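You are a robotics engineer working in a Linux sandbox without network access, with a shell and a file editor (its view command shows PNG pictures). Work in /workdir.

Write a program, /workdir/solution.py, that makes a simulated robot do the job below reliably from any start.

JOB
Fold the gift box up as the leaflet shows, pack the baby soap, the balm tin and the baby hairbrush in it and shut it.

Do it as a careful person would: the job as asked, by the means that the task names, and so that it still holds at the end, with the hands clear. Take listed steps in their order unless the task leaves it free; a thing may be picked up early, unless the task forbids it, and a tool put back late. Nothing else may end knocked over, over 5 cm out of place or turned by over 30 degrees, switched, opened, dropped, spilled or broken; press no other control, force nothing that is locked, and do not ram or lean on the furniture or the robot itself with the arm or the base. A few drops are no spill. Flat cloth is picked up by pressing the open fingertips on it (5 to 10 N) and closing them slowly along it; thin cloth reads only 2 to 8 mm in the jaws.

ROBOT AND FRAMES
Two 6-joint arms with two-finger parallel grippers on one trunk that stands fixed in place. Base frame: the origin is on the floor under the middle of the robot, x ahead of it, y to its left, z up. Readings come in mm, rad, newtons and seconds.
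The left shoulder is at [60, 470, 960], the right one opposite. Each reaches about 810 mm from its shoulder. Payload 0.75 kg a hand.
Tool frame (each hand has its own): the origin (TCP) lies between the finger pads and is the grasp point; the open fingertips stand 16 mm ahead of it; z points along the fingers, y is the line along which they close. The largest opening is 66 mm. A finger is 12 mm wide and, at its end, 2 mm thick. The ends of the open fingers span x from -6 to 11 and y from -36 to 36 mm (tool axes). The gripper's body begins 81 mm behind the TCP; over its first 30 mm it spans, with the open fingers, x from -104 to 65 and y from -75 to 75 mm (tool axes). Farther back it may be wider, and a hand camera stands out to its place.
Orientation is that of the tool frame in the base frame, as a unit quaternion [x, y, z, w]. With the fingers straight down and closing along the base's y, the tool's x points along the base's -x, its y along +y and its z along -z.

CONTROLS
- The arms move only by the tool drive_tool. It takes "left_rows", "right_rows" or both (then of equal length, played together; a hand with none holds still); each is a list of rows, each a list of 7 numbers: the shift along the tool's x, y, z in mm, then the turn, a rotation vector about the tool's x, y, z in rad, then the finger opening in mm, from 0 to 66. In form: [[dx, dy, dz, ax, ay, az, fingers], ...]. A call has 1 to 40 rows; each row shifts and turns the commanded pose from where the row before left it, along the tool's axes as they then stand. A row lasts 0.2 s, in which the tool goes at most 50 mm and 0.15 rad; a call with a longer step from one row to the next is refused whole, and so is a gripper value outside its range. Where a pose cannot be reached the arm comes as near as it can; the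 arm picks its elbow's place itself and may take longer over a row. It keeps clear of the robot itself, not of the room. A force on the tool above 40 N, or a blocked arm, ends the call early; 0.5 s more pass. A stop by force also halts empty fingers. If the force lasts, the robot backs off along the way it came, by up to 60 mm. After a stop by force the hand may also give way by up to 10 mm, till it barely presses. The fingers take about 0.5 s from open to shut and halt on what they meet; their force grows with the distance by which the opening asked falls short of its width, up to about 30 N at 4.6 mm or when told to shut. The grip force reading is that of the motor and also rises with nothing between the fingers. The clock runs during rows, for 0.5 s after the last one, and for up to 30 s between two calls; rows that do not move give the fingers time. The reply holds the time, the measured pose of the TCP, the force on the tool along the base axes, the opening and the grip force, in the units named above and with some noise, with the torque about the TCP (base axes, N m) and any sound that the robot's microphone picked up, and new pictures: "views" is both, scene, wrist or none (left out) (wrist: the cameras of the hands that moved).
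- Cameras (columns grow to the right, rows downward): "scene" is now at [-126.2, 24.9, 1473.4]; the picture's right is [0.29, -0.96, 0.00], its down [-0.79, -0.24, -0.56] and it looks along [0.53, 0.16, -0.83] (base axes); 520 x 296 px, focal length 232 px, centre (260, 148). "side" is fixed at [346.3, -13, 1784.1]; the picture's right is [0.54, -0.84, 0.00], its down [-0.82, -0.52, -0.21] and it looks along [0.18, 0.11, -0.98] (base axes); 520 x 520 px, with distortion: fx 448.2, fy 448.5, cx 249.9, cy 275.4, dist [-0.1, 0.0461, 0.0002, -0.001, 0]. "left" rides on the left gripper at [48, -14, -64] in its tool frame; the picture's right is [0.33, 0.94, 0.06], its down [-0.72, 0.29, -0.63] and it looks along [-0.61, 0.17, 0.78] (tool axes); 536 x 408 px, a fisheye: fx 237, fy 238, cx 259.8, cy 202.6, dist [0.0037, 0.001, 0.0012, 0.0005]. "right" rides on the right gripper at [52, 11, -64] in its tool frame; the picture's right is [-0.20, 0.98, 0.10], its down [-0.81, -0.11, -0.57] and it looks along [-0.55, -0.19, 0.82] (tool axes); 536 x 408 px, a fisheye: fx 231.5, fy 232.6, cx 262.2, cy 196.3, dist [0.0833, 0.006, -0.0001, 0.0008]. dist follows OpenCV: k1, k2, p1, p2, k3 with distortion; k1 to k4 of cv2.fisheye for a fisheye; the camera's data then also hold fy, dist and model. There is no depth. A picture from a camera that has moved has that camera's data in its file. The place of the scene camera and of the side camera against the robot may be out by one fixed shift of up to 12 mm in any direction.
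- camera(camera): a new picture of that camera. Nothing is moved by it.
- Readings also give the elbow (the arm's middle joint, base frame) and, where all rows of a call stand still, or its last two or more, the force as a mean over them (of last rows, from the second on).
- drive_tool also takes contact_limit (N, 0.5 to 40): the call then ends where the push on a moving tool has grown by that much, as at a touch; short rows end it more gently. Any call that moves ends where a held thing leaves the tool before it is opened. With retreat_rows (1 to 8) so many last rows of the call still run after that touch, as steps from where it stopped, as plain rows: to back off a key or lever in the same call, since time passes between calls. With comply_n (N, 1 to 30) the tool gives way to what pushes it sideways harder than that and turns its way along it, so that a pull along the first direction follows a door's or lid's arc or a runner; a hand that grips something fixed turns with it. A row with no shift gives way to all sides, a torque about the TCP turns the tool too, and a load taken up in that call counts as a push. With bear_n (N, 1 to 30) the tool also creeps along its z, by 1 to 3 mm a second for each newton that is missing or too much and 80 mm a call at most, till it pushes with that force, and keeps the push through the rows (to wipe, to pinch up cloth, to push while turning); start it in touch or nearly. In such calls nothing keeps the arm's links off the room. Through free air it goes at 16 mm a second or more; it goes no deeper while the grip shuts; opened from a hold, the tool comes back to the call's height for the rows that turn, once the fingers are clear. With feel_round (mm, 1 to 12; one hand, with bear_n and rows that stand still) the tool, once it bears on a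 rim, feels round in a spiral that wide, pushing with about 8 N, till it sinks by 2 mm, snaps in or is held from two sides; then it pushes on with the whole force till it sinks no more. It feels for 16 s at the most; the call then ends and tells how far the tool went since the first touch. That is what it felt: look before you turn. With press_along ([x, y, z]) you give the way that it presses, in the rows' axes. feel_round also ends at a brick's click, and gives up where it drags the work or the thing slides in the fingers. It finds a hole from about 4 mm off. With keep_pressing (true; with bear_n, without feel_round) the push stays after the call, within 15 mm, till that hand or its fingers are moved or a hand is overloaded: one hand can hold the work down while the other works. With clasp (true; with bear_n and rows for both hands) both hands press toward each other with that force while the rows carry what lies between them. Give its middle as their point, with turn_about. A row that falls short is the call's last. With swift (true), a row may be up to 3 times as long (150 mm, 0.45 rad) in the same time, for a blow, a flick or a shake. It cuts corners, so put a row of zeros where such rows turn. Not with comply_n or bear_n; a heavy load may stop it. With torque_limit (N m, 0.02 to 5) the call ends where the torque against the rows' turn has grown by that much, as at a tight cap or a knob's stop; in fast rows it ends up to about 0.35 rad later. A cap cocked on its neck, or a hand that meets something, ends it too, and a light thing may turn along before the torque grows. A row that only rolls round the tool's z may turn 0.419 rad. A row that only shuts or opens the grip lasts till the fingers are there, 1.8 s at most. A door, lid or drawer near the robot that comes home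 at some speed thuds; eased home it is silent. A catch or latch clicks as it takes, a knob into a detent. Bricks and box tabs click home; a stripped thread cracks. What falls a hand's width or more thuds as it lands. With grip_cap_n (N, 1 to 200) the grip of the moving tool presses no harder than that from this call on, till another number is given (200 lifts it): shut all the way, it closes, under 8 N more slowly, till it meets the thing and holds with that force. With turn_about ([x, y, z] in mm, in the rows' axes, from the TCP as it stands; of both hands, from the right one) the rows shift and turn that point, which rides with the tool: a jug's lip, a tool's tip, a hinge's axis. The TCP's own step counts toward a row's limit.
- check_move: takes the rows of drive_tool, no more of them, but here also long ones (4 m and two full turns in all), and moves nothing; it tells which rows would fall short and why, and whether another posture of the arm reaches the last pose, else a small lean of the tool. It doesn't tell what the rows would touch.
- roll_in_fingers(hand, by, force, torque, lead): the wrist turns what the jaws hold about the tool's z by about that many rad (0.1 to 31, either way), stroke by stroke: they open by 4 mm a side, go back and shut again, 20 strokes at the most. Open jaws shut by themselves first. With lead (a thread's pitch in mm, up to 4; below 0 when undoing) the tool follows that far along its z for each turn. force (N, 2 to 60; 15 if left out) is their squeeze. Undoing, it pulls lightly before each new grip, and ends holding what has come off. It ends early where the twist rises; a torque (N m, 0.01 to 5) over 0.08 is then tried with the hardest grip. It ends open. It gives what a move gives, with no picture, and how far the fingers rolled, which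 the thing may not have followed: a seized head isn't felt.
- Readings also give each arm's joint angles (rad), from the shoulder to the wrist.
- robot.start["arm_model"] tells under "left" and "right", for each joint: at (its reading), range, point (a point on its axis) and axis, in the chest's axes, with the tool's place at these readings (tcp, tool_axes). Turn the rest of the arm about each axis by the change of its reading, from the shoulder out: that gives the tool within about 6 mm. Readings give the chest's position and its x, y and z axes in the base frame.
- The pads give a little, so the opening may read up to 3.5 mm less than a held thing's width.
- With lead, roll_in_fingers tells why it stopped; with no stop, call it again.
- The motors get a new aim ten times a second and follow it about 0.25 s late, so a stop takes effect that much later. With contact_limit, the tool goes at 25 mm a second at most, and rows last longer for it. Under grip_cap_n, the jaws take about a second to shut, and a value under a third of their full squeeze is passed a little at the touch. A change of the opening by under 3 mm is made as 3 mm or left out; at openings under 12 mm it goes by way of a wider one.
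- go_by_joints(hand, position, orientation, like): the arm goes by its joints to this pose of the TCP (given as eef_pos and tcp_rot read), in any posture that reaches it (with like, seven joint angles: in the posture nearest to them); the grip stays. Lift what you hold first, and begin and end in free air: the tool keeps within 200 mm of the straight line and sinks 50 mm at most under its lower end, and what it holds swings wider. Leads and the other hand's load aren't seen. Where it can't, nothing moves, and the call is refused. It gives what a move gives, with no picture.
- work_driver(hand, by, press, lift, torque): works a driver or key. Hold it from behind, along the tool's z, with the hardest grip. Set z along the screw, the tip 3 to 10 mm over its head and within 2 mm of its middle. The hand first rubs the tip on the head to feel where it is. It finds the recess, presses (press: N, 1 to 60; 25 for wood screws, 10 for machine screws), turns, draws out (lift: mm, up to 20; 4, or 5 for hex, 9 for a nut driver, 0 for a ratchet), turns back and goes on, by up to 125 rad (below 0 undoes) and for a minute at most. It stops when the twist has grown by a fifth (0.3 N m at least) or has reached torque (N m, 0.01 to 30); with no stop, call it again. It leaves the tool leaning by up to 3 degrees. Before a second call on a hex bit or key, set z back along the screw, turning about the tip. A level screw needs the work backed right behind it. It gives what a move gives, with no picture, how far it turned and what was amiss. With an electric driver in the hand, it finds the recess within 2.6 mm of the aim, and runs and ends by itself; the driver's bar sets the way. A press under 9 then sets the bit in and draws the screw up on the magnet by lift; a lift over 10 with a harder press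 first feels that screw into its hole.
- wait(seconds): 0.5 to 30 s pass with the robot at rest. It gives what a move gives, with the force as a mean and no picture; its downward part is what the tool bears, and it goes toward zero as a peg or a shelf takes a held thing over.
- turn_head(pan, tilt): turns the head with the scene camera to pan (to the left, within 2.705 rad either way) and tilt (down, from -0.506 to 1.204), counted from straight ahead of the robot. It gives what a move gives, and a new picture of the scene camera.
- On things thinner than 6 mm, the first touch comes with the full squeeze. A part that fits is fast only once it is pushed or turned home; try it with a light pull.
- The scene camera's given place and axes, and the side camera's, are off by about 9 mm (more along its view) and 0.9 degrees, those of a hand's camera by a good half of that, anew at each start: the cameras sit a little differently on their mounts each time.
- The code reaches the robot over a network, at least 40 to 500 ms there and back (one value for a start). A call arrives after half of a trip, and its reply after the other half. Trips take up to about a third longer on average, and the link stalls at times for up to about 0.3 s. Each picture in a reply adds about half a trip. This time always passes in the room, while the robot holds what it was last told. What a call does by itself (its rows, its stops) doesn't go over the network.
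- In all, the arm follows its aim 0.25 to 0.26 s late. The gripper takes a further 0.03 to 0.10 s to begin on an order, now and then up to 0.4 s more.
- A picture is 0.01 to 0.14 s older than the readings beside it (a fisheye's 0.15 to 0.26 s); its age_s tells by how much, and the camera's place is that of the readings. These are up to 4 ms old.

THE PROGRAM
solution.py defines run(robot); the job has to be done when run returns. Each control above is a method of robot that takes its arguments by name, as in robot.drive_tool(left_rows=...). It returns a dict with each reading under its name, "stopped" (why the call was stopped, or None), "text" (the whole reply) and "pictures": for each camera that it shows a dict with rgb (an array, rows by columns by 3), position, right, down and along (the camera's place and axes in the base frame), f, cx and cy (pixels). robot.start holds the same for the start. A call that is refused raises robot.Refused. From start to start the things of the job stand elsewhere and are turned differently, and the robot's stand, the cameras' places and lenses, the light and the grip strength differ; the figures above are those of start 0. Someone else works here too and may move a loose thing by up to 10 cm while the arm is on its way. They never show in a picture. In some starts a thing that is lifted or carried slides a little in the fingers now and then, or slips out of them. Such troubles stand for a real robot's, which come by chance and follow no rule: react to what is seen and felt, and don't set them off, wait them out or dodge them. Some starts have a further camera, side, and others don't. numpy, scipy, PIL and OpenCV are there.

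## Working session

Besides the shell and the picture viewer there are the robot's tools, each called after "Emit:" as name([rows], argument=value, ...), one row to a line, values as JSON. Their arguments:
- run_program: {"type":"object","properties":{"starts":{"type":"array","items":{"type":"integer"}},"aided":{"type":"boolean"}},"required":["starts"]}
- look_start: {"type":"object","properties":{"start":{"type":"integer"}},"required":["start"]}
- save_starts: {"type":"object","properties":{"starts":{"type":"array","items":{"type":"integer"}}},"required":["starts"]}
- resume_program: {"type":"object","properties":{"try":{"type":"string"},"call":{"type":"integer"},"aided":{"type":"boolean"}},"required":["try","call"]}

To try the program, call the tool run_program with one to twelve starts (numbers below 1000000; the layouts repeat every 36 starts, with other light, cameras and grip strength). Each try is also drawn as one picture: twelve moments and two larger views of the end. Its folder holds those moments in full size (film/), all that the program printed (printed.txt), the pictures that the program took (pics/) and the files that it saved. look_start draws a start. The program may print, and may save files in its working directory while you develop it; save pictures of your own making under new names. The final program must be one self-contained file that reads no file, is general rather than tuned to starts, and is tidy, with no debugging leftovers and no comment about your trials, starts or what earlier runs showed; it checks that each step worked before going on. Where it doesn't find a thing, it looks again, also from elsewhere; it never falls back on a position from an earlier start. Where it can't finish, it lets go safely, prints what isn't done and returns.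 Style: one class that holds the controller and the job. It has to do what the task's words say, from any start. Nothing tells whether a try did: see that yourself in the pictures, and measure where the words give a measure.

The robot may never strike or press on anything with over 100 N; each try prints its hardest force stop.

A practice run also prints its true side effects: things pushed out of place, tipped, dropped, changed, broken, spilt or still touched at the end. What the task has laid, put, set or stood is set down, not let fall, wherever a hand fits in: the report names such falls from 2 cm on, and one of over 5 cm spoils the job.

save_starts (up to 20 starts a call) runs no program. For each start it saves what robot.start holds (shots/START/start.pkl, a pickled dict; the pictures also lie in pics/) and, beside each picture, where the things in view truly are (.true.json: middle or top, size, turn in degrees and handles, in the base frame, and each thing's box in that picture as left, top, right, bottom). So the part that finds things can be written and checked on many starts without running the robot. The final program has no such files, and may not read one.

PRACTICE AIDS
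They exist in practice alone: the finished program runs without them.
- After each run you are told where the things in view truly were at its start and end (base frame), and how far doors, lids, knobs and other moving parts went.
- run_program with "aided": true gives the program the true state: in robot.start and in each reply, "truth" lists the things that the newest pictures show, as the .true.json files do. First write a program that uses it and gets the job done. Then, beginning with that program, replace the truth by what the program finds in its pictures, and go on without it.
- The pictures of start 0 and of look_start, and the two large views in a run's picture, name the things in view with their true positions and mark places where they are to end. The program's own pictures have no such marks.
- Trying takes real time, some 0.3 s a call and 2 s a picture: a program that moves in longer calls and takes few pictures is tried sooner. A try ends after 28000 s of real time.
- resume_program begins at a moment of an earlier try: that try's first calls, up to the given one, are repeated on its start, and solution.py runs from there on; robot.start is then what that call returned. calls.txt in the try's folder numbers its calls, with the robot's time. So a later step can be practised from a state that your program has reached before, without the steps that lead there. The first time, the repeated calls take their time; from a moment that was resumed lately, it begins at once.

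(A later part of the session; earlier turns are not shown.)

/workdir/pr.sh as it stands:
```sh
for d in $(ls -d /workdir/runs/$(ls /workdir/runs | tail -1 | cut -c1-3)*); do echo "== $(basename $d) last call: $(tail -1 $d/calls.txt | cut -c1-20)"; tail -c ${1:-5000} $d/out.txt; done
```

Emit:
resume_program(try="077_start32", call=469, aided=true)

```text
start 32: the program ran to its end; ended at 988 s after 28 calls; force stops 0; side effects: none; picture: runs/078_start32/film.png
truly, at the start (base frame, mm): gift box middle [457.0, 95.0, 740.0], turned 14.0 degrees; baby soap middle [346.0, -157.0, 750.0], turned 79.0 degrees; gift box inside top [457.0, 97.0, 741.0], turned 14.0 degrees; balm tin middle [319.0, -75.0, 748.0], turned 162.0 degrees; baby hairbrush middle [639.0, -236.0, 748.0], turned 158.0 degrees; gift box left side middle [349.0, 68.0, 740.0], turned to 0.0 degrees (shut 90.0, open 0.0); gift box left back ear middle [322.0, 181.0, 740.0], turned to 0.0 degrees (shut 90.0, open 0.0); gift box left front ear middle [378.0, -46.0, 740.0], turned to -0.0 degrees (shut 90.0, open 0.0); gift box inner wall middle [498.0, -72.0, 740.0], turned to 0.0 degrees (shut 90.0, open 0.0); gift box back wall middle [429.0, 208.0, 740.0], turned to -0.0 degrees (shut 90.0, open 0.0); gift box front wall middle [485.0, -18.0, 740.0], turned to -0.0 degrees (shut 90.0, open 0.0); gift box wall top middle [492.0, -45.0, 740.0], turned to -0.0 degrees (shut 90.0, open 0.0); gift box right side middle [565.0, 122.0, 740.0], turned to 0.0 degrees (shut 90.0, open 0.0); gift box left lid wing middle [304.0, 294.0, 740.0], turned to 0.0 degrees (shut 90.0, open 0.0); gift box lid middle [402.0, 315.0, 740.0], turned to 0.0 degrees (shut 90.0, open 0.0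); gift box right back ear middle [537.0, 234.0, 740.0], turned to 0.0 degrees (shut 90.0, open 0.0)
truly, at the end (base frame, mm): gift box middle [417.0, 22.0, 740.0], turned 10.0 degrees; baby soap middle [379.0, -303.0, 750.0], turned 14.0 degrees; gift box inside top [417.0, 24.0, 741.0], turned 10.0 degrees; balm tin middle [487.0, -310.0, 748.0], turned 103.0 degrees; baby hairbrush middle [639.0, -236.0, 748.0], turned 158.0 degrees; gift box right side middle [501.0, 37.0, 764.0], turned to 91.5 degrees (shut 90.0, open 0.0); gift box right back ear middle [459.0, 120.0, 763.0], turned to 87.6 degrees (shut 90.0, open 0.0); gift box wall top middle [432.0, -65.0, 790.0], turned to 70.0 degrees (shut 90.0, open 0.0); gift box left front ear middle [376.0, -75.0, 763.0], turned to 89.6 degrees (shut 90.0, open 0.0); gift box inner wall middle [431.0, -61.0, 767.0], turned to 106.9 degrees (shut 90.0, open 0.0); gift box front wall middle [433.0, -68.0, 764.0], turned to 89.7 degrees (shut 90.0, open 0.0); gift box back wall middle [397.0, 136.0, 740.0], turned to -0.0 degrees (shut 90.0, open 0.0); gift box left back ear middle [343.0, 102.0, 763.0], turned to 82.3 degrees (shut 90.0, open 0.0); gift box left side middle [332.0, 7.0, 764.0], turned to 91.5 degrees (shut 90.0, open 0.0); gift box lid middle [378.0, 246.0, 740.0], turned to 0.0 degrees (shut 90.0, open 0.0); gift box right lid wing middle [477.0, 266.0, 740.0], turned to 0.0 degrees (shut 90.0, open 0.0)
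truly, parts that move: gift box left side turns from 90 (shut) to 0 (open) degrees: 0 at the start, 0 to 91.9 on the way, 91.5 at the end; gift box left back ear turns from 90 (shut) to 0 (open) degrees: 0 at the start, 0 to 82.5 on the way, 82.3 at the end; gift box left front ear turns from 90 (shut) to 0 (open) degrees: -0 at the start, -0 to 102.8 on the way, 89.6 at the end; gift box inner wall turns from 90 (shut) to 0 (open) degrees: 0 at the start, 0 to 109.6 on the way, 106.9 at the end; gift box back wall turns from 90 (shut) to 0 (open) degrees: -0 at the start, -0 to -0 on the way, -0 at the end; gift box front wall turns from 90 (shut) to 0 (open) degrees: -0 at the start, -0 to 91 on the way, 89.7 at the end; gift box wall top turns from 90 (shut) to 0 (open) degrees: -0 at the start, -0 to 97.5 on the way, 70 at the end; gift box right side turns from 90 (shut) to 0 (open) degrees: 0 at the start, 0 to 91.9 on the way, 91.5 at the end
```

```bash
cd /workdir && sh pr.sh 2200
```

```text
== 078_start32 last call: 497 987.3 s camera
2.194251086215648 right [-35.   -69.6  103.34] [ 0.28 -0.   -0.96] [45.  35.   1.5] [ 0.  0. -1.]
#9 pull r:m(-0,1,2) F(3,6,-2) l:m(-1,-0,1) F(-1,1,16) 
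     [89.8, 69.7, 107.9] -83.1792336792649 2.5315531388168764
#12 pull r:m(-1,4,3) F(4,6,-2) l:m(-2,-1,0) F(-3,3,13) box(0,-3,0,-0,t0)
     [89.7, 69.8, 107.7] -83.0940762172485 2.5392364121827744
#15 pull r:m(-2,5,5) F(4,9,0) l:m(-3,-4,0) F(-2,-0,11) box(-1,-6,0,1,t0)
     [89.7, 69.8, 107.5] -82.92325308132932 2.5478899389389214
#18 pull r:m(-2,8,6) F(4,10,3) l:m(-5,-5,0) F(-2,0,12) box(-2,-8,0,3,t0)
     [89.7, 69.9, 107.3] -82.83370645932386 2.541320025152624
#21 pull r:m(-3,9,7) F(4,10,5) l:m(-6,-7,0) F(-2,-2,13) box(-2,-12,0,4,t0)
     [89.7, 69.9, 107.2] -82.7483145509128 2.546019426219929
#24 pull r:m(-3,10,8) F(3,14,8) l:m(-9,-9,1) F(-2,-2,12) box(-5,-16,0,6,t0)
     [89.7, 70.0, 107.0] -82.65880374774298 2.5397403659594118
#28 end r:m(3,-2,1) F(1,0,-1) box(-4,-17,0,6,t0)
     [89.7, 70.0, 106.9] -82.57342876353967 2.544737811782299
```

```bash
cd /workdir && ls && wc -l src/*.py && cat mk2.sh pr.sh x0.py
```

```text
cal.py
dev.py
dev2.py
dry.py
e1.py
e10.py
e11.py
e12.py
e2.py
e3.py
e4.py
e5.py
e6.py
e7.py
e8.py
e9.py
kin.py
lib0.py
mk.sh
mk2.sh
out.txt
pics
pr.sh
runs
shots
show.py
solution.py
src
start0
tmp
vis.py
x.py
x0.py
x2.py
  250 src/a_geom.py
   55 src/aid.py
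  277 src/c_ctrl.py
  247 src/e_fold.py
   46 src/g_pack.py
  875 total
cat src/a_geom.py src/c_ctrl.py src/e_fold.py src/g_pack.py src/aid.py $1 > solution.py
for d in $(ls -d /workdir/runs/$(ls /workdir/runs | tail -1 | cut -c1-3)*); do echo "== $(basename $d) last call: $(tail -1 $d/calls.txt | cut -c1-20)"; tail -c ${1:-5000} $d/out.txt; done
def crease(j,name,rest,goal):
    for k in range(9):
        if j.angles[name]+(name=='inner wall')*j.angles['wall top']>=rest: break
        try: j.bite(name,goal)
        except Setback as e:
            print(name,e)
            for a in ARMS:
                if j.tip_in_box(a)[2]<40: j.withdraw(a)
        j.look(name)
```

```bash
cd /workdir && cat src/a_geom.py
```

```text
"""Folds a roll-end gift box, packs three things in it and shuts it, with two soft arms.

Lengths are in mm, forces in N and hinge angles in degrees. The box frame has its origin in
the middle of the box's floor, y toward the lid and z up.
"""
import re
from collections import namedtuple
from itertools import product

import cv2
import numpy as np
from scipy.ndimage import map_coordinates
from scipy.optimize import least_squares
from scipy.spatial import cKDTree
from scipy.spatial.distance import cdist
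from scipy.spatial.transform import Rotation

X, Y, Z = np.eye(3)
ZERO = np.zeros(3)

# The arms.
ARMS = ("left", "right")
OTHER = {"left": "right", "right": "left"}
MIRROR = {"left": -1.0, "right": 1.0}
SHOULDER = {"left": np.array([60.0, 470, 960]), "right": np.array([60.0, -470, 960])}
UPPER_ARM, FOREARM, HAND, CRANK = np.hypot(300, 59.55), 300.0, 199.74, np.arctan2(59.55, 300)
JOINT_LOW = np.array([-1.6, -1.2, 0.55, -2.3, 0.25, -2.9])    # off the stops and the singular postures
JOINT_HIGH = np.array([1.9, 1.17, 2.9, 2.3, 2.1, 2.9])
STIFFNESS = np.array([70, 265, 270, 80, 90, 40]) * 1e3        # N mm per rad
LAG = np.r_[np.zeros(6), 0, -21, -14, -45, -94, 0, 0.5, 15, 7, 2.2, 3.8, 1.6, np.zeros(6)] * 1e-3   # see lag_terms
LAG_SPREAD = np.r_[[8e3] * 3, [20] * 3, 0, 5, 5, 40, 30, 0, 1.5, 4, 3, 2, 2, 2, 1.5, [3] * 5] * 1e-3
WORK_PLACE = np.array([400.0, 0, 800])
PARKED = np.array([0.25, -0.55, 2.0, 0.0, 1.6, 0.0])
TIP = np.array([3.5, 0.0, 16.0])                              # between the fingers' ends, tool frame
PLATE_EDGE, PLATE_TOP = 195.0, 835.0                          # the plate that carries the arms

# Where the fingertips are to be, how the hand is turned and opened, and how it pushes there.
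Way = namedtuple("Way", "tip rot grip push", defaults=(0.0, ZERO))
Panel = namedtuple("Panel", "parent hinge axis outline")
Thing = namedtuple("Thing", "centre heading size")


def mirrored(outline):
    return [(-x, y) for x, y in outline[::-1]]


def whole(half):
    return half + mirrored(half)


# The blank.
CARD, WALL = 3.0, 49.0
SIDE = [(86.5, -88.2), (135.5, -88.2), (135.5, 88.2), (86.5, 88.2)]
FRONT_EAR = [(90.5, -147.3), (123.5, -147.3), (133.6, -127.4), (133.6, -88.2), (90.5, -88.2)]
BACK_EAR = [(90.5, 88.2), (133.6, 88.2), (133.6, 126.1), (123.5, 146.1), (90.5, 146.1)]
WING = [(82, 147.5), (96.6, 153.7), (108.8, 167.3), (122.8, 192.9), (122.8, 292.6), (82, 309)]
PANELS = {
    "floor": Panel(None, None, None, whole([(86.5, -91.6), (86.5, 91.5)])),
    "left side": Panel("floor", -86.5 * X, Y, mirrored(SIDE)),
    "right side": Panel("floor", 86.5 * X, -Y, SIDE),
    "left front ear": Panel("left side", -88.2 * Y, -X, mirrored(FRONT_EAR)),
    "right front ear": Panel("right side", -88.2 * Y, -X, FRONT_EAR),
    "left back ear": Panel("left side", 88.2 * Y, X, mirrored(BACK_EAR)),
    "right back ear": Panel("right side", 88.2 * Y, X, BACK_EAR),
    "front wall": Panel("floor", -91.6 * Y, -X, whole([(87.5, -140.7), (87.5, -91.6)])),
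    "wall top": Panel("front wall", -140.7 * Y, -X, whole([(84, -147.5), (84, -140.7)])),
    "inner wall": Panel("wall top", -147.5 * Y, -X, whole(
        [(29.8, -193.6), (31.8, -196.5), (63.3, -196.5), (65.3, -193.6), (80.8, -193.6), (83.6, -147.5)])),
    "back wall": Panel("floor", 91.5 * Y, X, whole([(87.5, 91.5), (87.5, 140.5)])),
    "lid": Panel("back wall", 140.5 * Y, X, whole([(82, 140.5), (82, 315.9)])),
    "left wing": Panel("lid", -82 * X, Y, mirrored(WING)),
    "right wing": Panel("lid", 82 * X, -Y, WING),
    "flap": Panel("lid", 313.8 * Y, X, whole([(77.8, 313.8), (65.1, 356)])),
}


def unit(v):
    return v / (np.linalg.norm(v, axis=-1, keepdims=True) + 1e-12)


def spin(axis, angle):
    """Rotation matrices about a unit axis, for one angle in rad or an array of them."""
    k = np.array([[0, -axis[2], axis[1]], [axis[2], 0, -axis[0]], [-axis[1], axis[0], 0]])
    angle = np.asarray(angle)[..., None, None]
    return np.eye(3) + np.sin(angle) * k + (1 - np.cos(angle)) * (k @ k)


def turn(axis, degrees):
    return spin(axis, np.radians(degrees))


def rotvec(matrix):
    return Rotation.from_matrix(matrix).as_rotvec()


def bearing(v):
    return np.degrees(np.arctan2(v[1], v[0]))


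def pointing(heading, lean=0.0, sway=0.0, roll=0.0):
    """Fingers down, with their ends leant toward a heading and swayed to its left, rolled about themselves."""
    return turn(Z, heading) @ turn(Y, -lean) @ turn(X, sway) @ turn(Z, roll) @ np.diag([-1.0, 1, -1])


def forward(arm, q):
    """TCP, tool axes, joint places and joint axes for joint angles q of shape (..., 6)."""
    m, q = MIRROR[arm], np.moveaxis(q, -1, 0)
    waist = spin(Z, m * q[0])
    elbow = SHOULDER[arm] + (waist @ spin(Y, q[1] + CRANK))[..., 2] * UPPER_ARM
    fore = waist @ spin(Y, q[1] + q[2]) @ spin(Z, m * q[3])
    wrist = elbow + fore[..., 2] * FOREARM
    rot = fore @ spin(Y, q[4]) @ spin(Z, m * q[5])
    shoulder = np.broadcast_to(SHOULDER[arm], wrist.shape)
    places = np.stack([shoulder, shoulder, elbow, wrist, wrist, wrist], -2)
    axes = np.stack([m * waist[..., 2], waist[..., 1], waist[..., 1],
                     m * fore[..., 2], fore[..., 1], m * rot[..., 2]], -2)
    return wrist + rot[..., 2] * HAND, rot, places, axes


def inverse(arm, tcp, rot):
    """Joint angles, elbow up and wrist bent down; a pose out of reach gives a straight elbow."""
    m, d = MIRROR[arm], tcp - rot[..., 2] * HAND - SHOULDER[arm]
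    span = np.linalg.norm(d, axis=-1)
    waist, slope = np.arctan2(d[..., 1], d[..., 0]), np.arccos(d[..., 2] / span)
    upper = slope - np.arccos(np.clip((UPPER_ARM ** 2 + span ** 2 - FOREARM ** 2) / (2 * UPPER_ARM * span), -1, 1))
    fore = slope + np.arccos(np.clip((FOREARM ** 2 + span ** 2 - UPPER_ARM ** 2) / (2 * FOREARM * span), -1, 1))
    w = np.swapaxes(spin(Z, waist) @ spin(Y, fore), -1, -2) @ rot
    return np.stack([m * waist, upper - CRANK, fore - upper + CRANK, m * np.arctan2(w[..., 1, 2], w[..., 0, 2]),
                     np.arccos(np.clip(w[..., 2, 2], -1, 1)), m * np.arctan2(w[..., 2, 1], -w[..., 2, 0])], -1)


def lag_terms(arm, q, sense):
    """How the joints' lag depends on an error in the commanded pose, on sag, on friction and on a local rest."""
    tcp, _, places, axes = forward(arm, q)
    jacobian = np.hstack([np.cross(axes, WORK_PLACE - places), axes]).T
    masses = np.array([0.3 * places[1] + 0.7 * places[2], (places[2] + places[3]) / 2, (places[3] + tcp) / 2])
    moments = -np.cross(axes[:, None], masses - places[:, None])[..., 2] / 1000
    weight = (moments * [[0, 0, 0], [1, 1, 1], [0, 1, 1], [0, 0, 1], [0, 0, 1], [0, 0, 0]]).sum(1)
    return np.hstack([np.linalg.inv(jacobian), np.diag(weight), np.diag(sense), np.eye(6)])


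def hand_balls():
    """Balls that cover a hand: x, y, z, radius, and the share of the opening by which y grows."""
    balls = [(3.5 - 0.07 * d, s * (0.8 + 0.2 * d), 16 - d, 3.5 + 0.27 * d, s / 2)
             for d in (8, 20, 36, 56, 80) for s in (-1, 1)]
    balls += [(-7, s * 20, -92, 27, s / 2) for s in (-1, 1)]
    balls += [(-7, y, -100, 30, 0) for y in (-36, 0, 36)]
    balls += [(-82, 0, -104, 31, 0), (-50, 0, -112, 22, 0), (52, 0, -74, 27, 0),
              (0, 0, -135, 38, 0), (0, 0, -190, 38, 0)]
    return np.array(balls)


HAND_BALLS = hand_balls()
FINGER_BALLS = 8                                              # the first balls, which may touch the work
FOREARM_BALLS = np.linspace(0.15, 1, 6)[:, None]
RADII = np.r_[HAND_BALLS[:, 3], np.full(len(FOREARM_BALLS), 38.0)]


def arm_balls(arm, q, grip=66.0):
    """The middles of the balls that cover a hand and its forearm."""
    tcp, rot, places, _ = forward(arm, q)
    local = HAND_BALLS[:, :3] + np.asarray(grip)[..., None, None] * HAND_BALLS[:, 4:] * Y
    elbow, wrist = places[..., 2:3, :], places[..., 3:4, :]
    hand = tcp[..., None, :] + local @ np.swapaxes(rot, -1, -2)
    return np.concatenate([hand, wrist + FOREARM_BALLS * (elbow - wrist)], -2)


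def panel_frames(pose, angles):
    """For each panel the rotation and shift that take its flat outline to where it now is."""
    frames = {"floor": (spin(Z, pose[3]), np.array(pose[:3], float))}
    for name, panel in list(PANELS.items())[1:]:
        rot, shift = frames[panel.parent]
        fold = turn(panel.axis, angles.get(name, 0.0))
        frames[name] = (rot @ fold, shift + rot @ (panel.hinge - fold @ panel.hinge))
    return frames


def card_distance(points, frames):
    """Distance from points to the nearest of these panels, each taken as a rectangle."""
    nearest = np.full(points.shape[:-1], np.inf)
    for name, (rot, shift) in frames.items():
        outline = np.pad(PANELS[name].outline, ((0, 0), (0, 1)))
        local = (points - shift) @ rot
        nearest = np.minimum(nearest, np.linalg.norm(local - np.clip(local, outline.min(0), outline.max(0)), axis=-1))
    return nearest


class Setback(Exception):
    """A step did not go as planned."""


def shifted(way, by):
    return way._replace(tip=way.tip + by)


def overhang(rot):
    """How far the lowest corner of a fingertip lies below the middle of its inner edge."""
    return 4.85 * abs(rot[2, 0]) + 1.56 * abs(rot[2, 1])


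def finger_section(rot, up, height):
    """The corners of the shut fingers' section at this height over their tip, from the tip."""
    corners = np.array(list(product((-4.85, 4.85), (-1.56, 1.56), (0,)))) @ rot.T
    edges = np.array(list(product((-0.349, 0.209), (-0.416, 0.416), (-1,)))) @ rot.T
    return corners + edges * np.maximum((height - corners @ up) / np.maximum(edges @ up, 0.1), 0)[:, None]


def outline_of(thing):
    """Points all over the top of a loose thing."""
    grid = np.array(list(product(np.linspace(-0.5, 0.5, 7), (-0.5, 0, 0.5), (0.5,))))
    return thing.centre + (grid * thing.size) @ turn(Z, thing.heading).T


def crowding(room):
    """The cost of having only so much room."""
    return np.where(room > 3, (np.maximum(30 - room, 0) / 8) ** 2, np.inf)


HOLD_POSTURES = np.array(list(product((0, 15, 27, 36, 44, 52), (-30, -15, 0, 15, 30), range(-135, 136, 45)))).T
HOLD_TURNS = pointing(0, *HOLD_POSTURES)
HOLD_COSTS = (HOLD_POSTURES[0] / 35) ** 2 + (HOLD_POSTURES[1] / 30) ** 2 + (HOLD_POSTURES[2] / 150) ** 2
ANY_POSTURES = np.array([(heading, lean, 0, roll) for lean in (0, 15, 27, 36, 44) for roll in range(0, 360, 45)
                         for heading in range(0, 360, 30 if lean else 360)]).T
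ANY_TURNS, ANY_COSTS = pointing(*ANY_POSTURES), (ANY_POSTURES[1] / 25) ** 2
DRAG_FORCE = 19.0

# Panels that are folded while their neighbour lies flat: middle of the crease, way out, width, places along the edge.
FLAT_FOLDS = {
    "left side": (-86.5 * X, -X, 49, [-50, -25, 0, 25, 50]),
    "right side": (86.5 * X, X, 49, [-50, -25, 0, 25, 50]),
    "inner wall": (-147.5 * Y, -Y, 46.1, [-12, 0, 12]),
    "left wing": (-82 * X + 243 * Y, -X, 40.8, [-30, 0, 30]),
    "right wing": (82 * X + 243 * Y, X, 40.8, [-30, 0, 30]),
    "flap": (313.8 * Y, Y, 42.2, [-30, 0, 30]),
}
FRONT = ("front wall", "left front ear", "right front ear")
BITE_TILT, BITE_PRESS = 35.0, 25.0
# The leading fingertip's way down the inner wall, from the front crease: y, z, lean, opening, push along y and z.
TUCK_PATH = [(4, 66, 30, 44, 6, -3), (12, 64, 30, 44, 7, -6), (19, 58, 30, 44, 4, -7), (26, 49, 28, 44, 2, -6),
             (33, 38, 20, 39, 0, -4), (36, 25, 10, 39, 0, -3), (33, 14, 2, 35, 0, -3), (30, 4, -3, 32, 0, -3),
             (29, 3, -3, 30, 0, -1)]
Jaws = namedtuple("Jaws", "crease out rot")


def astride(jaws, heel, tilt, opening):
    """The way that has one finger on the card, so far out from a crease, and the other raised by a tilt."""
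    raised = turn(np.cross(jaws.out, Z), tilt)
    rot = raised @ jaws.rot
    return Way(jaws.crease + heel * jaws.out + (CARD / 2 + overhang(rot)) * Z + opening / 2 * raised @ jaws.out,
               rot, opening)
```

```bash
cd /workdir && cat src/c_ctrl.py
```

```text
class GiftBoxJob:
    """The controller of the two arms, and the job."""

    def __init__(self, robot):
        self.robot, self.reading = robot, robot.start
        self.offsets = {arm: np.zeros(6) for arm in ARMS}     # true joint angles less the read ones
        self.shift = {arm: np.zeros(3) for arm in ARMS}       # true place of the arm less the stated one
        self.lag = {arm: LAG.copy() for arm in ARMS}
        self.lag_doubt = {arm: np.diag(LAG_SPREAD ** 2) for arm in ARMS}
        self.grip = {arm: float(np.clip(self.reading[arm + "_grip_width"], 0, 66)) for arm in ARMS}
        self.aim, self.push, self.trim, self.sense, self.command = {}, {}, {}, {}, {}
        for arm in ARMS:
            self.take_over(arm)
        self.pose = None                                      # the box: x, y, z and yaw in rad
        self.angles = {name: 0.0 for name in PANELS}
        self.things, self.carrying = {}, None
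        self.leaflet = np.zeros((0, 3))

    # ---- Where the arms are

    def joints(self, arm):
        return np.delete(np.array(self.reading[arm + "_joint angles"], float), 2)

    def take_over(self, arm):
        """Go on from where the arm is measured to be."""
        self.aim[arm], self.push[arm] = self.joints(arm), ZERO
        self.trim[arm], self.sense[arm] = np.zeros(6), np.zeros(6)
        self.forget_lag(arm, np.r_[:6, 18:24])
        self.command[arm] = forward(arm, self.aim[arm] + self.lead(arm))[:2]

    def forget_lag(self, arm, terms):
        doubt = self.lag_doubt[arm]
        self.lag[arm][terms] = doubt[terms] = doubt[:, terms] = 0
        doubt[terms, terms] = LAG_SPREAD[terms] ** 2

    def lead(self, arm):
        return lag_terms(arm, self.aim[arm], self.sense[arm]) @ self.lag[arm]

    def learn_lag(self, arm):
        """A Kalman step on how far the joints, at rest in free air, are from their aim."""
        terms, doubt = lag_terms(arm, self.aim[arm], self.sense[arm]), self.lag_doubt[arm]
        noise = 0.001 + LAG[12:18] * (1 - abs(self.sense[arm]))
        gain = doubt @ terms.T @ np.linalg.inv(terms @ doubt @ terms.T + np.diag(noise ** 2))
        self.lag[arm] += gain @ (self.aim[arm] + self.trim[arm] - self.joints(arm))
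        self.lag_doubt[arm] = doubt - gain @ terms @ doubt

    def fingertips(self, arm, q=None):
        """The true place of the fingertips and the true tool axes, now or at read joint angles q."""
        tcp, rot, _, _ = forward(arm, (self.joints(arm) if q is None else q) + self.offsets[arm])
        return tcp + rot @ TIP + self.shift[arm], rot

    def solve(self, arm, tip, rot):
        return inverse(arm, tip - rot @ TIP - self.shift[arm], rot) - self.offsets[arm]

    def in_room(self, way):
        rot = spin(Z, self.pose[3])
        return Way(self.pose[:3] + rot @ way.tip, rot @ way.rot, way.grip, rot @ way.push)

    def in_box(self, point):
        return (point - self.pose[:3]) @ spin(Z, self.pose[3])

    def tip_in_box(self, arm):
        return self.in_box(self.fingertips(arm)[0])

    # ---- Driving the soft joints

    def drive(self, steps, **options):
        """Play steps (joint angles, opening, push, trim), leading each joint by its load and its friction."""
        first, count = 0, max(len(s) for s in steps.values()) + 2     # the last rows stand still
        while first < count:
            rows = {arm + "_rows": [self.row(arm, *s[min(i, len(s) - 1)]) for i in range(first, min(count, first + 40))]
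                    for arm, s in steps.items()}
            self.reading = self.robot.drive_tool(**rows, **options)
            stop, short = self.reading["stopped"] or "", "out of reach" in self.reading["text"]
            if stop:                                          # a stop relaxes both arms
                steps = {arm: steps.get(arm, [self.step(arm)]) for arm in ARMS}
            for arm in steps if stop or short else ():
                self.take_over(arm)
            if short or stop and (self.carrying or "left the tool" not in stop):
                raise Setback(stop or "a pose was out of reach")
            first = min(first + int(row[1]), count - 2) if (row := re.search(r"row (\d+)", stop)) else first + 40

    def step(self, arm):
        return self.aim[arm], self.grip[arm], self.push[arm], self.trim[arm]

    def row(self, arm, q, grip, push, trim):
        tcp, rot, places, axes = forward(arm, q)
        load = np.cross(axes, tcp + rot @ TIP - places) @ push / STIFFNESS
        stuck = self.sense[arm] * (push[2] > -8)              # under a firm press, friction lasts only as long as motion
        self.sense[arm] = np.clip(stuck + (q - self.aim[arm]) / 0.0015, -1, 1)
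        if push[2] < -8:
            self.sense[arm][1:3] = np.maximum(self.sense[arm][1:3], 0)
        self.aim[arm], self.grip[arm], self.push[arm], self.trim[arm] = q, grip, push, trim
        tcp, rot, _, _ = forward(arm, q + load + trim + self.lead(arm))
        place, axes = self.command[arm]
        step, twist = (tcp - place) @ axes, rotvec(axes.T @ rot)
        step, twist = step / max(1, np.linalg.norm(step) / 49.5), twist / max(1, np.linalg.norm(twist) / 0.149)
        self.command[arm] = place + axes @ step, axes @ Rotation.from_rotvec(twist).as_matrix()
        return [*map(float, step), *map(float, twist), float(np.clip(grip, 0, 66))]

    def move(self, ways, pace=25.0, keep_trim=False, **options):
        """Take one hand, or both in step, in straight lines through ways given in the box frame."""
        last = {arm: Way(*self.fingertips(arm, self.aim[arm]), push=self.push[arm]) for arm in ways}
        steps = {arm: [] for arm in ways}
        for goals in zip(*ways.values()):
            goals = dict(zip(ways, map(self.in_room, goals)))
            twists = {arm: rotvec(last[arm].rot.T @ way.rot) for arm, way in goals.items()}
            count = int(np.ceil(max(max(np.linalg.norm(way.tip - last[arm].tip) / pace, np.linalg.norm(twists[arm]) / 0.08,
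                                        np.linalg.norm(way.push - last[arm].push) / 4, 1) for arm, way in goals.items())))
            for (arm, way), t in product(goals.items(), np.arange(1, count + 1) / count):
                tip, rot, _, push = last[arm]
                q = self.solve(arm, tip + t * (way.tip - tip), rot @ Rotation.from_rotvec(t * twists[arm]).as_matrix())
                steps[arm].append((q, way.grip, push + t * (way.push - push)))
            last = goals
        for arm, path in steps.items():
            fade = np.linspace(1, float(keep_trim), len(path) + 1)[1:]
            steps[arm] = [(*step, share * self.trim[arm]) for step, share in zip(path, fade)]
        self.drive(steps, **options)

    def miss(self, arm):
        """From where the fingertips are meant to be to where they are, along the box's axes."""
        return (self.fingertips(arm)[0] - self.fingertips(arm, self.aim[arm])[0]) @ spin(Z, self.pose[3])

    def settle(self, arm, within=1.2, tries=3):
        """In free air: learn how the joints lag, and make up for it."""
        for left in range(tries, -1, -1):
            self.learn_lag(arm)
            if not left or np.linalg.norm(self.miss(arm)) < within:
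                return
            lag = self.aim[arm] - self.joints(arm)
            self.sense[arm] = np.where(abs(lag) > 0.001, np.sign(lag), self.sense[arm])
            self.drive({arm: [self.step(arm)]})

    def track(self, arm, ways, pace=5.0):
        """Follow ways against a load that is not known well, trimming the joints by their lag after each."""
        for way in ways:
            self.move({arm: [way]}, pace, keep_trim=True)
            self.trim[arm] = np.clip(self.trim[arm] + 0.7 * (self.aim[arm] - self.joints(arm)), -0.05, 0.05)

    # ---- Choosing postures and routes

    def balls(self, arm, q, grip):
        return arm_balls(arm, q + self.offsets[arm], grip) + self.shift[arm]

    def clearance(self, balls, panels=(), touching=True):
        """Room between each ball and the table, the robot's plate, the leaflet, loose things and these panels."""
        over = np.stack([balls[..., 0] - PLATE_EDGE, balls[..., 2] - PLATE_TOP], -1)
        room = np.linalg.norm(np.maximum(over, 0), axis=-1) + np.minimum(over.max(-1), 0)
        clutter = np.vstack([self.leaflet] + [outline_of(thing) for thing in self.things.values()])
        if len(clutter):
            room = np.minimum(room, cKDTree(clutter).query(balls, distance_upper_bound=90)[0])
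        frames = panel_frames(self.pose, self.angles)
        table = balls[..., 2] - self.pose[2] - RADII
        card = card_distance(balls, {name: frames[name] for name in panels}) - RADII
        if touching:
            table[..., :FINGER_BALLS] += 30
            card[..., :FINGER_BALLS] = 3 * card[..., :FINGER_BALLS] + 6
        return np.minimum(room - RADII, np.minimum(table, card))

    def standing(self, but=()):
        """The panels that are off the table, but for these and what hangs on them."""
        frames, names, skipped = panel_frames(self.pose, self.angles), [], set(but)
        for name, panel in PANELS.items():
            if panel.parent in skipped:
                skipped.add(name)
            if name not in skipped and frames[name][0][2, 2] < 0.99:
                names.append(name)
        return names

    def rate(self, arm, options, panels):
        """(cost, option, joint angles) for those options (own cost, ways, details) that an arm can do, best first."""
        if not options:
            return []
        rot = spin(Z, self.pose[3])
        tips = np.array([[way.tip for way in option[1]] for option in options]) @ rot.T + self.pose[:3]
        q = self.solve(arm, tips, rot @ np.array([[way.rot for way in option[1]] for option in options]))
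        spare = np.minimum(q - JOINT_LOW, JOINT_HIGH - q).min((1, 2))
        able = np.flatnonzero((spare > 0) & (abs(np.diff(q, axis=1)).max((1, 2), initial=0) < 2))
        if not len(able):
            return []
        balls = self.balls(arm, q[able], [[way.grip for way in options[i][1]] for i in able])
        room = self.clearance(balls, panels).min((1, 2))
        costs = np.array([options[i][0] for i in able]) + crowding(room) + 40 * np.maximum(0.15 - spare[able], 0)
        return [(costs[i], options[able[i]], q[able[i]]) for i in np.argsort(costs) if np.isfinite(costs[i])]

    def choose(self, options, panels=(), arms=ARMS):
        """The best arm and option for a step that one hand does alone."""
        best = [(*rated[0][:2], arm) for arm in arms if (rated := self.rate(arm, options, panels))]
        if not best:
            raise Setback("out of reach")
        _, option, arm = min(best, key=lambda b: b[0])
        return arm, option

    def side_axes(self, side):
        """The way up a side wall that is propped from within, and the way in from its face."""
        rot = turn(PANELS[side].axis, min(self.angles[side], 85))
        return rot @ unit(PANELS[side].hinge), rot @ Z

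    def holds(self, arm, spots, propped=None):
        """Options for pressing shut fingers on one of these spots, moved over to prop a side wall if one is named."""
        options = []
        for spot in spots:
            heading = bearing(np.r_[spot, 0] - self.in_box(SHOULDER[arm]))
            rots = turn(Z, heading) @ HOLD_TURNS
            for rot, cost in zip(rots, HOLD_COSTS):
                tip, inward = np.array([*spot, CARD / 2 + overhang(rot)]), ZERO
                if propped:
                    up, inward = self.side_axes(propped)
                    section = tip + finger_section(rot, up, WALL - tip[2]) - PANELS[propped].hinge
                    corner = section[(section @ inward).argmin()]
                    tip[0] -= (corner @ inward - CARD / 2) / inward[0]
                    if abs(tip[0]) > 78 or abs(corner[1]) > 78:
                        continue
                options.append((cost, [Way(tip + 70 * Z + 18 * inward, rot), Way(tip, rot)], None))
        return options

    def pairs(self, options, moving, helps, propped=None, count=1):
        """The best (cost, working arm, its option, the other's ways) for a step that needs both hands."""
        found = []
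        for arm in ARMS:
            works = self.rate(arm, options, self.standing(but=moving))
            holds = works and self.rate(OTHER[arm], helps(OTHER[arm]), [name for name in self.standing() if name != propped])
            if not holds:
                continue
            hold_costs = np.array([hold[0] for hold in holds])
            hold_balls = arm_balls(OTHER[arm], np.array([hold[2][1] for hold in holds])).reshape(-1, 3)
            for cost, option, q in works[:30]:
                if len(found) == count and cost + hold_costs[0] >= found[-1][0]:
                    break
                gaps = (cdist(hold_balls, arm_balls(arm, q).reshape(-1, 3)) - np.tile(RADII, len(q))).min(1)
                total = cost + hold_costs + crowding(1.5 * (gaps.reshape(-1, len(RADII)) - RADII).min(1) - 9)
                if np.isfinite(total.min()):
                    found = sorted(found + [(total.min(), arm, option, holds[total.argmin()][1][1])], key=lambda f: f[0])[:count]
        if not found:
            raise Setback("out of reach")
        return found

    def route(self, arm, stops):
        path, last = [], self.aim[arm]
        for q in stops:
            tcp, rot, _, _ = forward(arm, np.linspace(last, q, 11))
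            fastest = max(np.linalg.norm(np.diff(tcp, axis=0), axis=1).max() / 40,
                          np.linalg.norm(rotvec(np.swapaxes(rot[:-1], 1, 2) @ rot[1:]), axis=1).max() / 0.135)
            path += list(np.linspace(last, q, int(max(10 * fastest, abs(q - last).max() / 0.2)) + 2)[1:])
            last = q

    def travel(self, arm, goal, grip=None):
        """Go through free air to joint angles, over the top or by the parking place where the direct way is tight."""
        grip = self.grip[arm] if grip is None else grip
        other = arm_balls(OTHER[arm], self.joints(OTHER[arm]))

        def raised(q, by):
            return q - [0, by, 0, 0, 0, 0]

        def room(path):
            balls = self.balls(arm, path, np.full(len(path), max(grip, self.grip[arm])))
            apart = (np.linalg.norm(arm_balls(arm, path)[:, :, None] - other, axis=-1) - RADII).min(-1) - RADII
            return np.minimum(self.clearance(balls, self.standing(), touching=False), apart).min(1)

        routes = [[goal]] + [[raised(self.aim[arm], by), *via, raised(goal, by), goal]
                             for via in ([], [PARKED]) for by in (0.15, 0.3, 0.5)] + [[PARKED, goal]]
        paths = [self.route(arm, stops) for stops in routes]
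        enough = min(35, room(np.array([self.aim[arm], goal])).min() - 3)
        path = max(paths, key=lambda p: min(room(p).min(), enough) - 0.01 * len(p))
        self.drive({arm: [(q, grip, ZERO, np.zeros(6)) for q in path]})

    def reach(self, arm, way):
        way = self.in_room(way)
        self.forget_lag(arm, np.r_[18:24])
        self.travel(arm, self.solve(arm, way.tip, way.rot), way.grip)
        self.settle(arm, within=6)

    def park(self, arm):
        if abs(self.aim[arm] - PARKED).max() > 0.05:
            self.travel(arm, PARKED)
```

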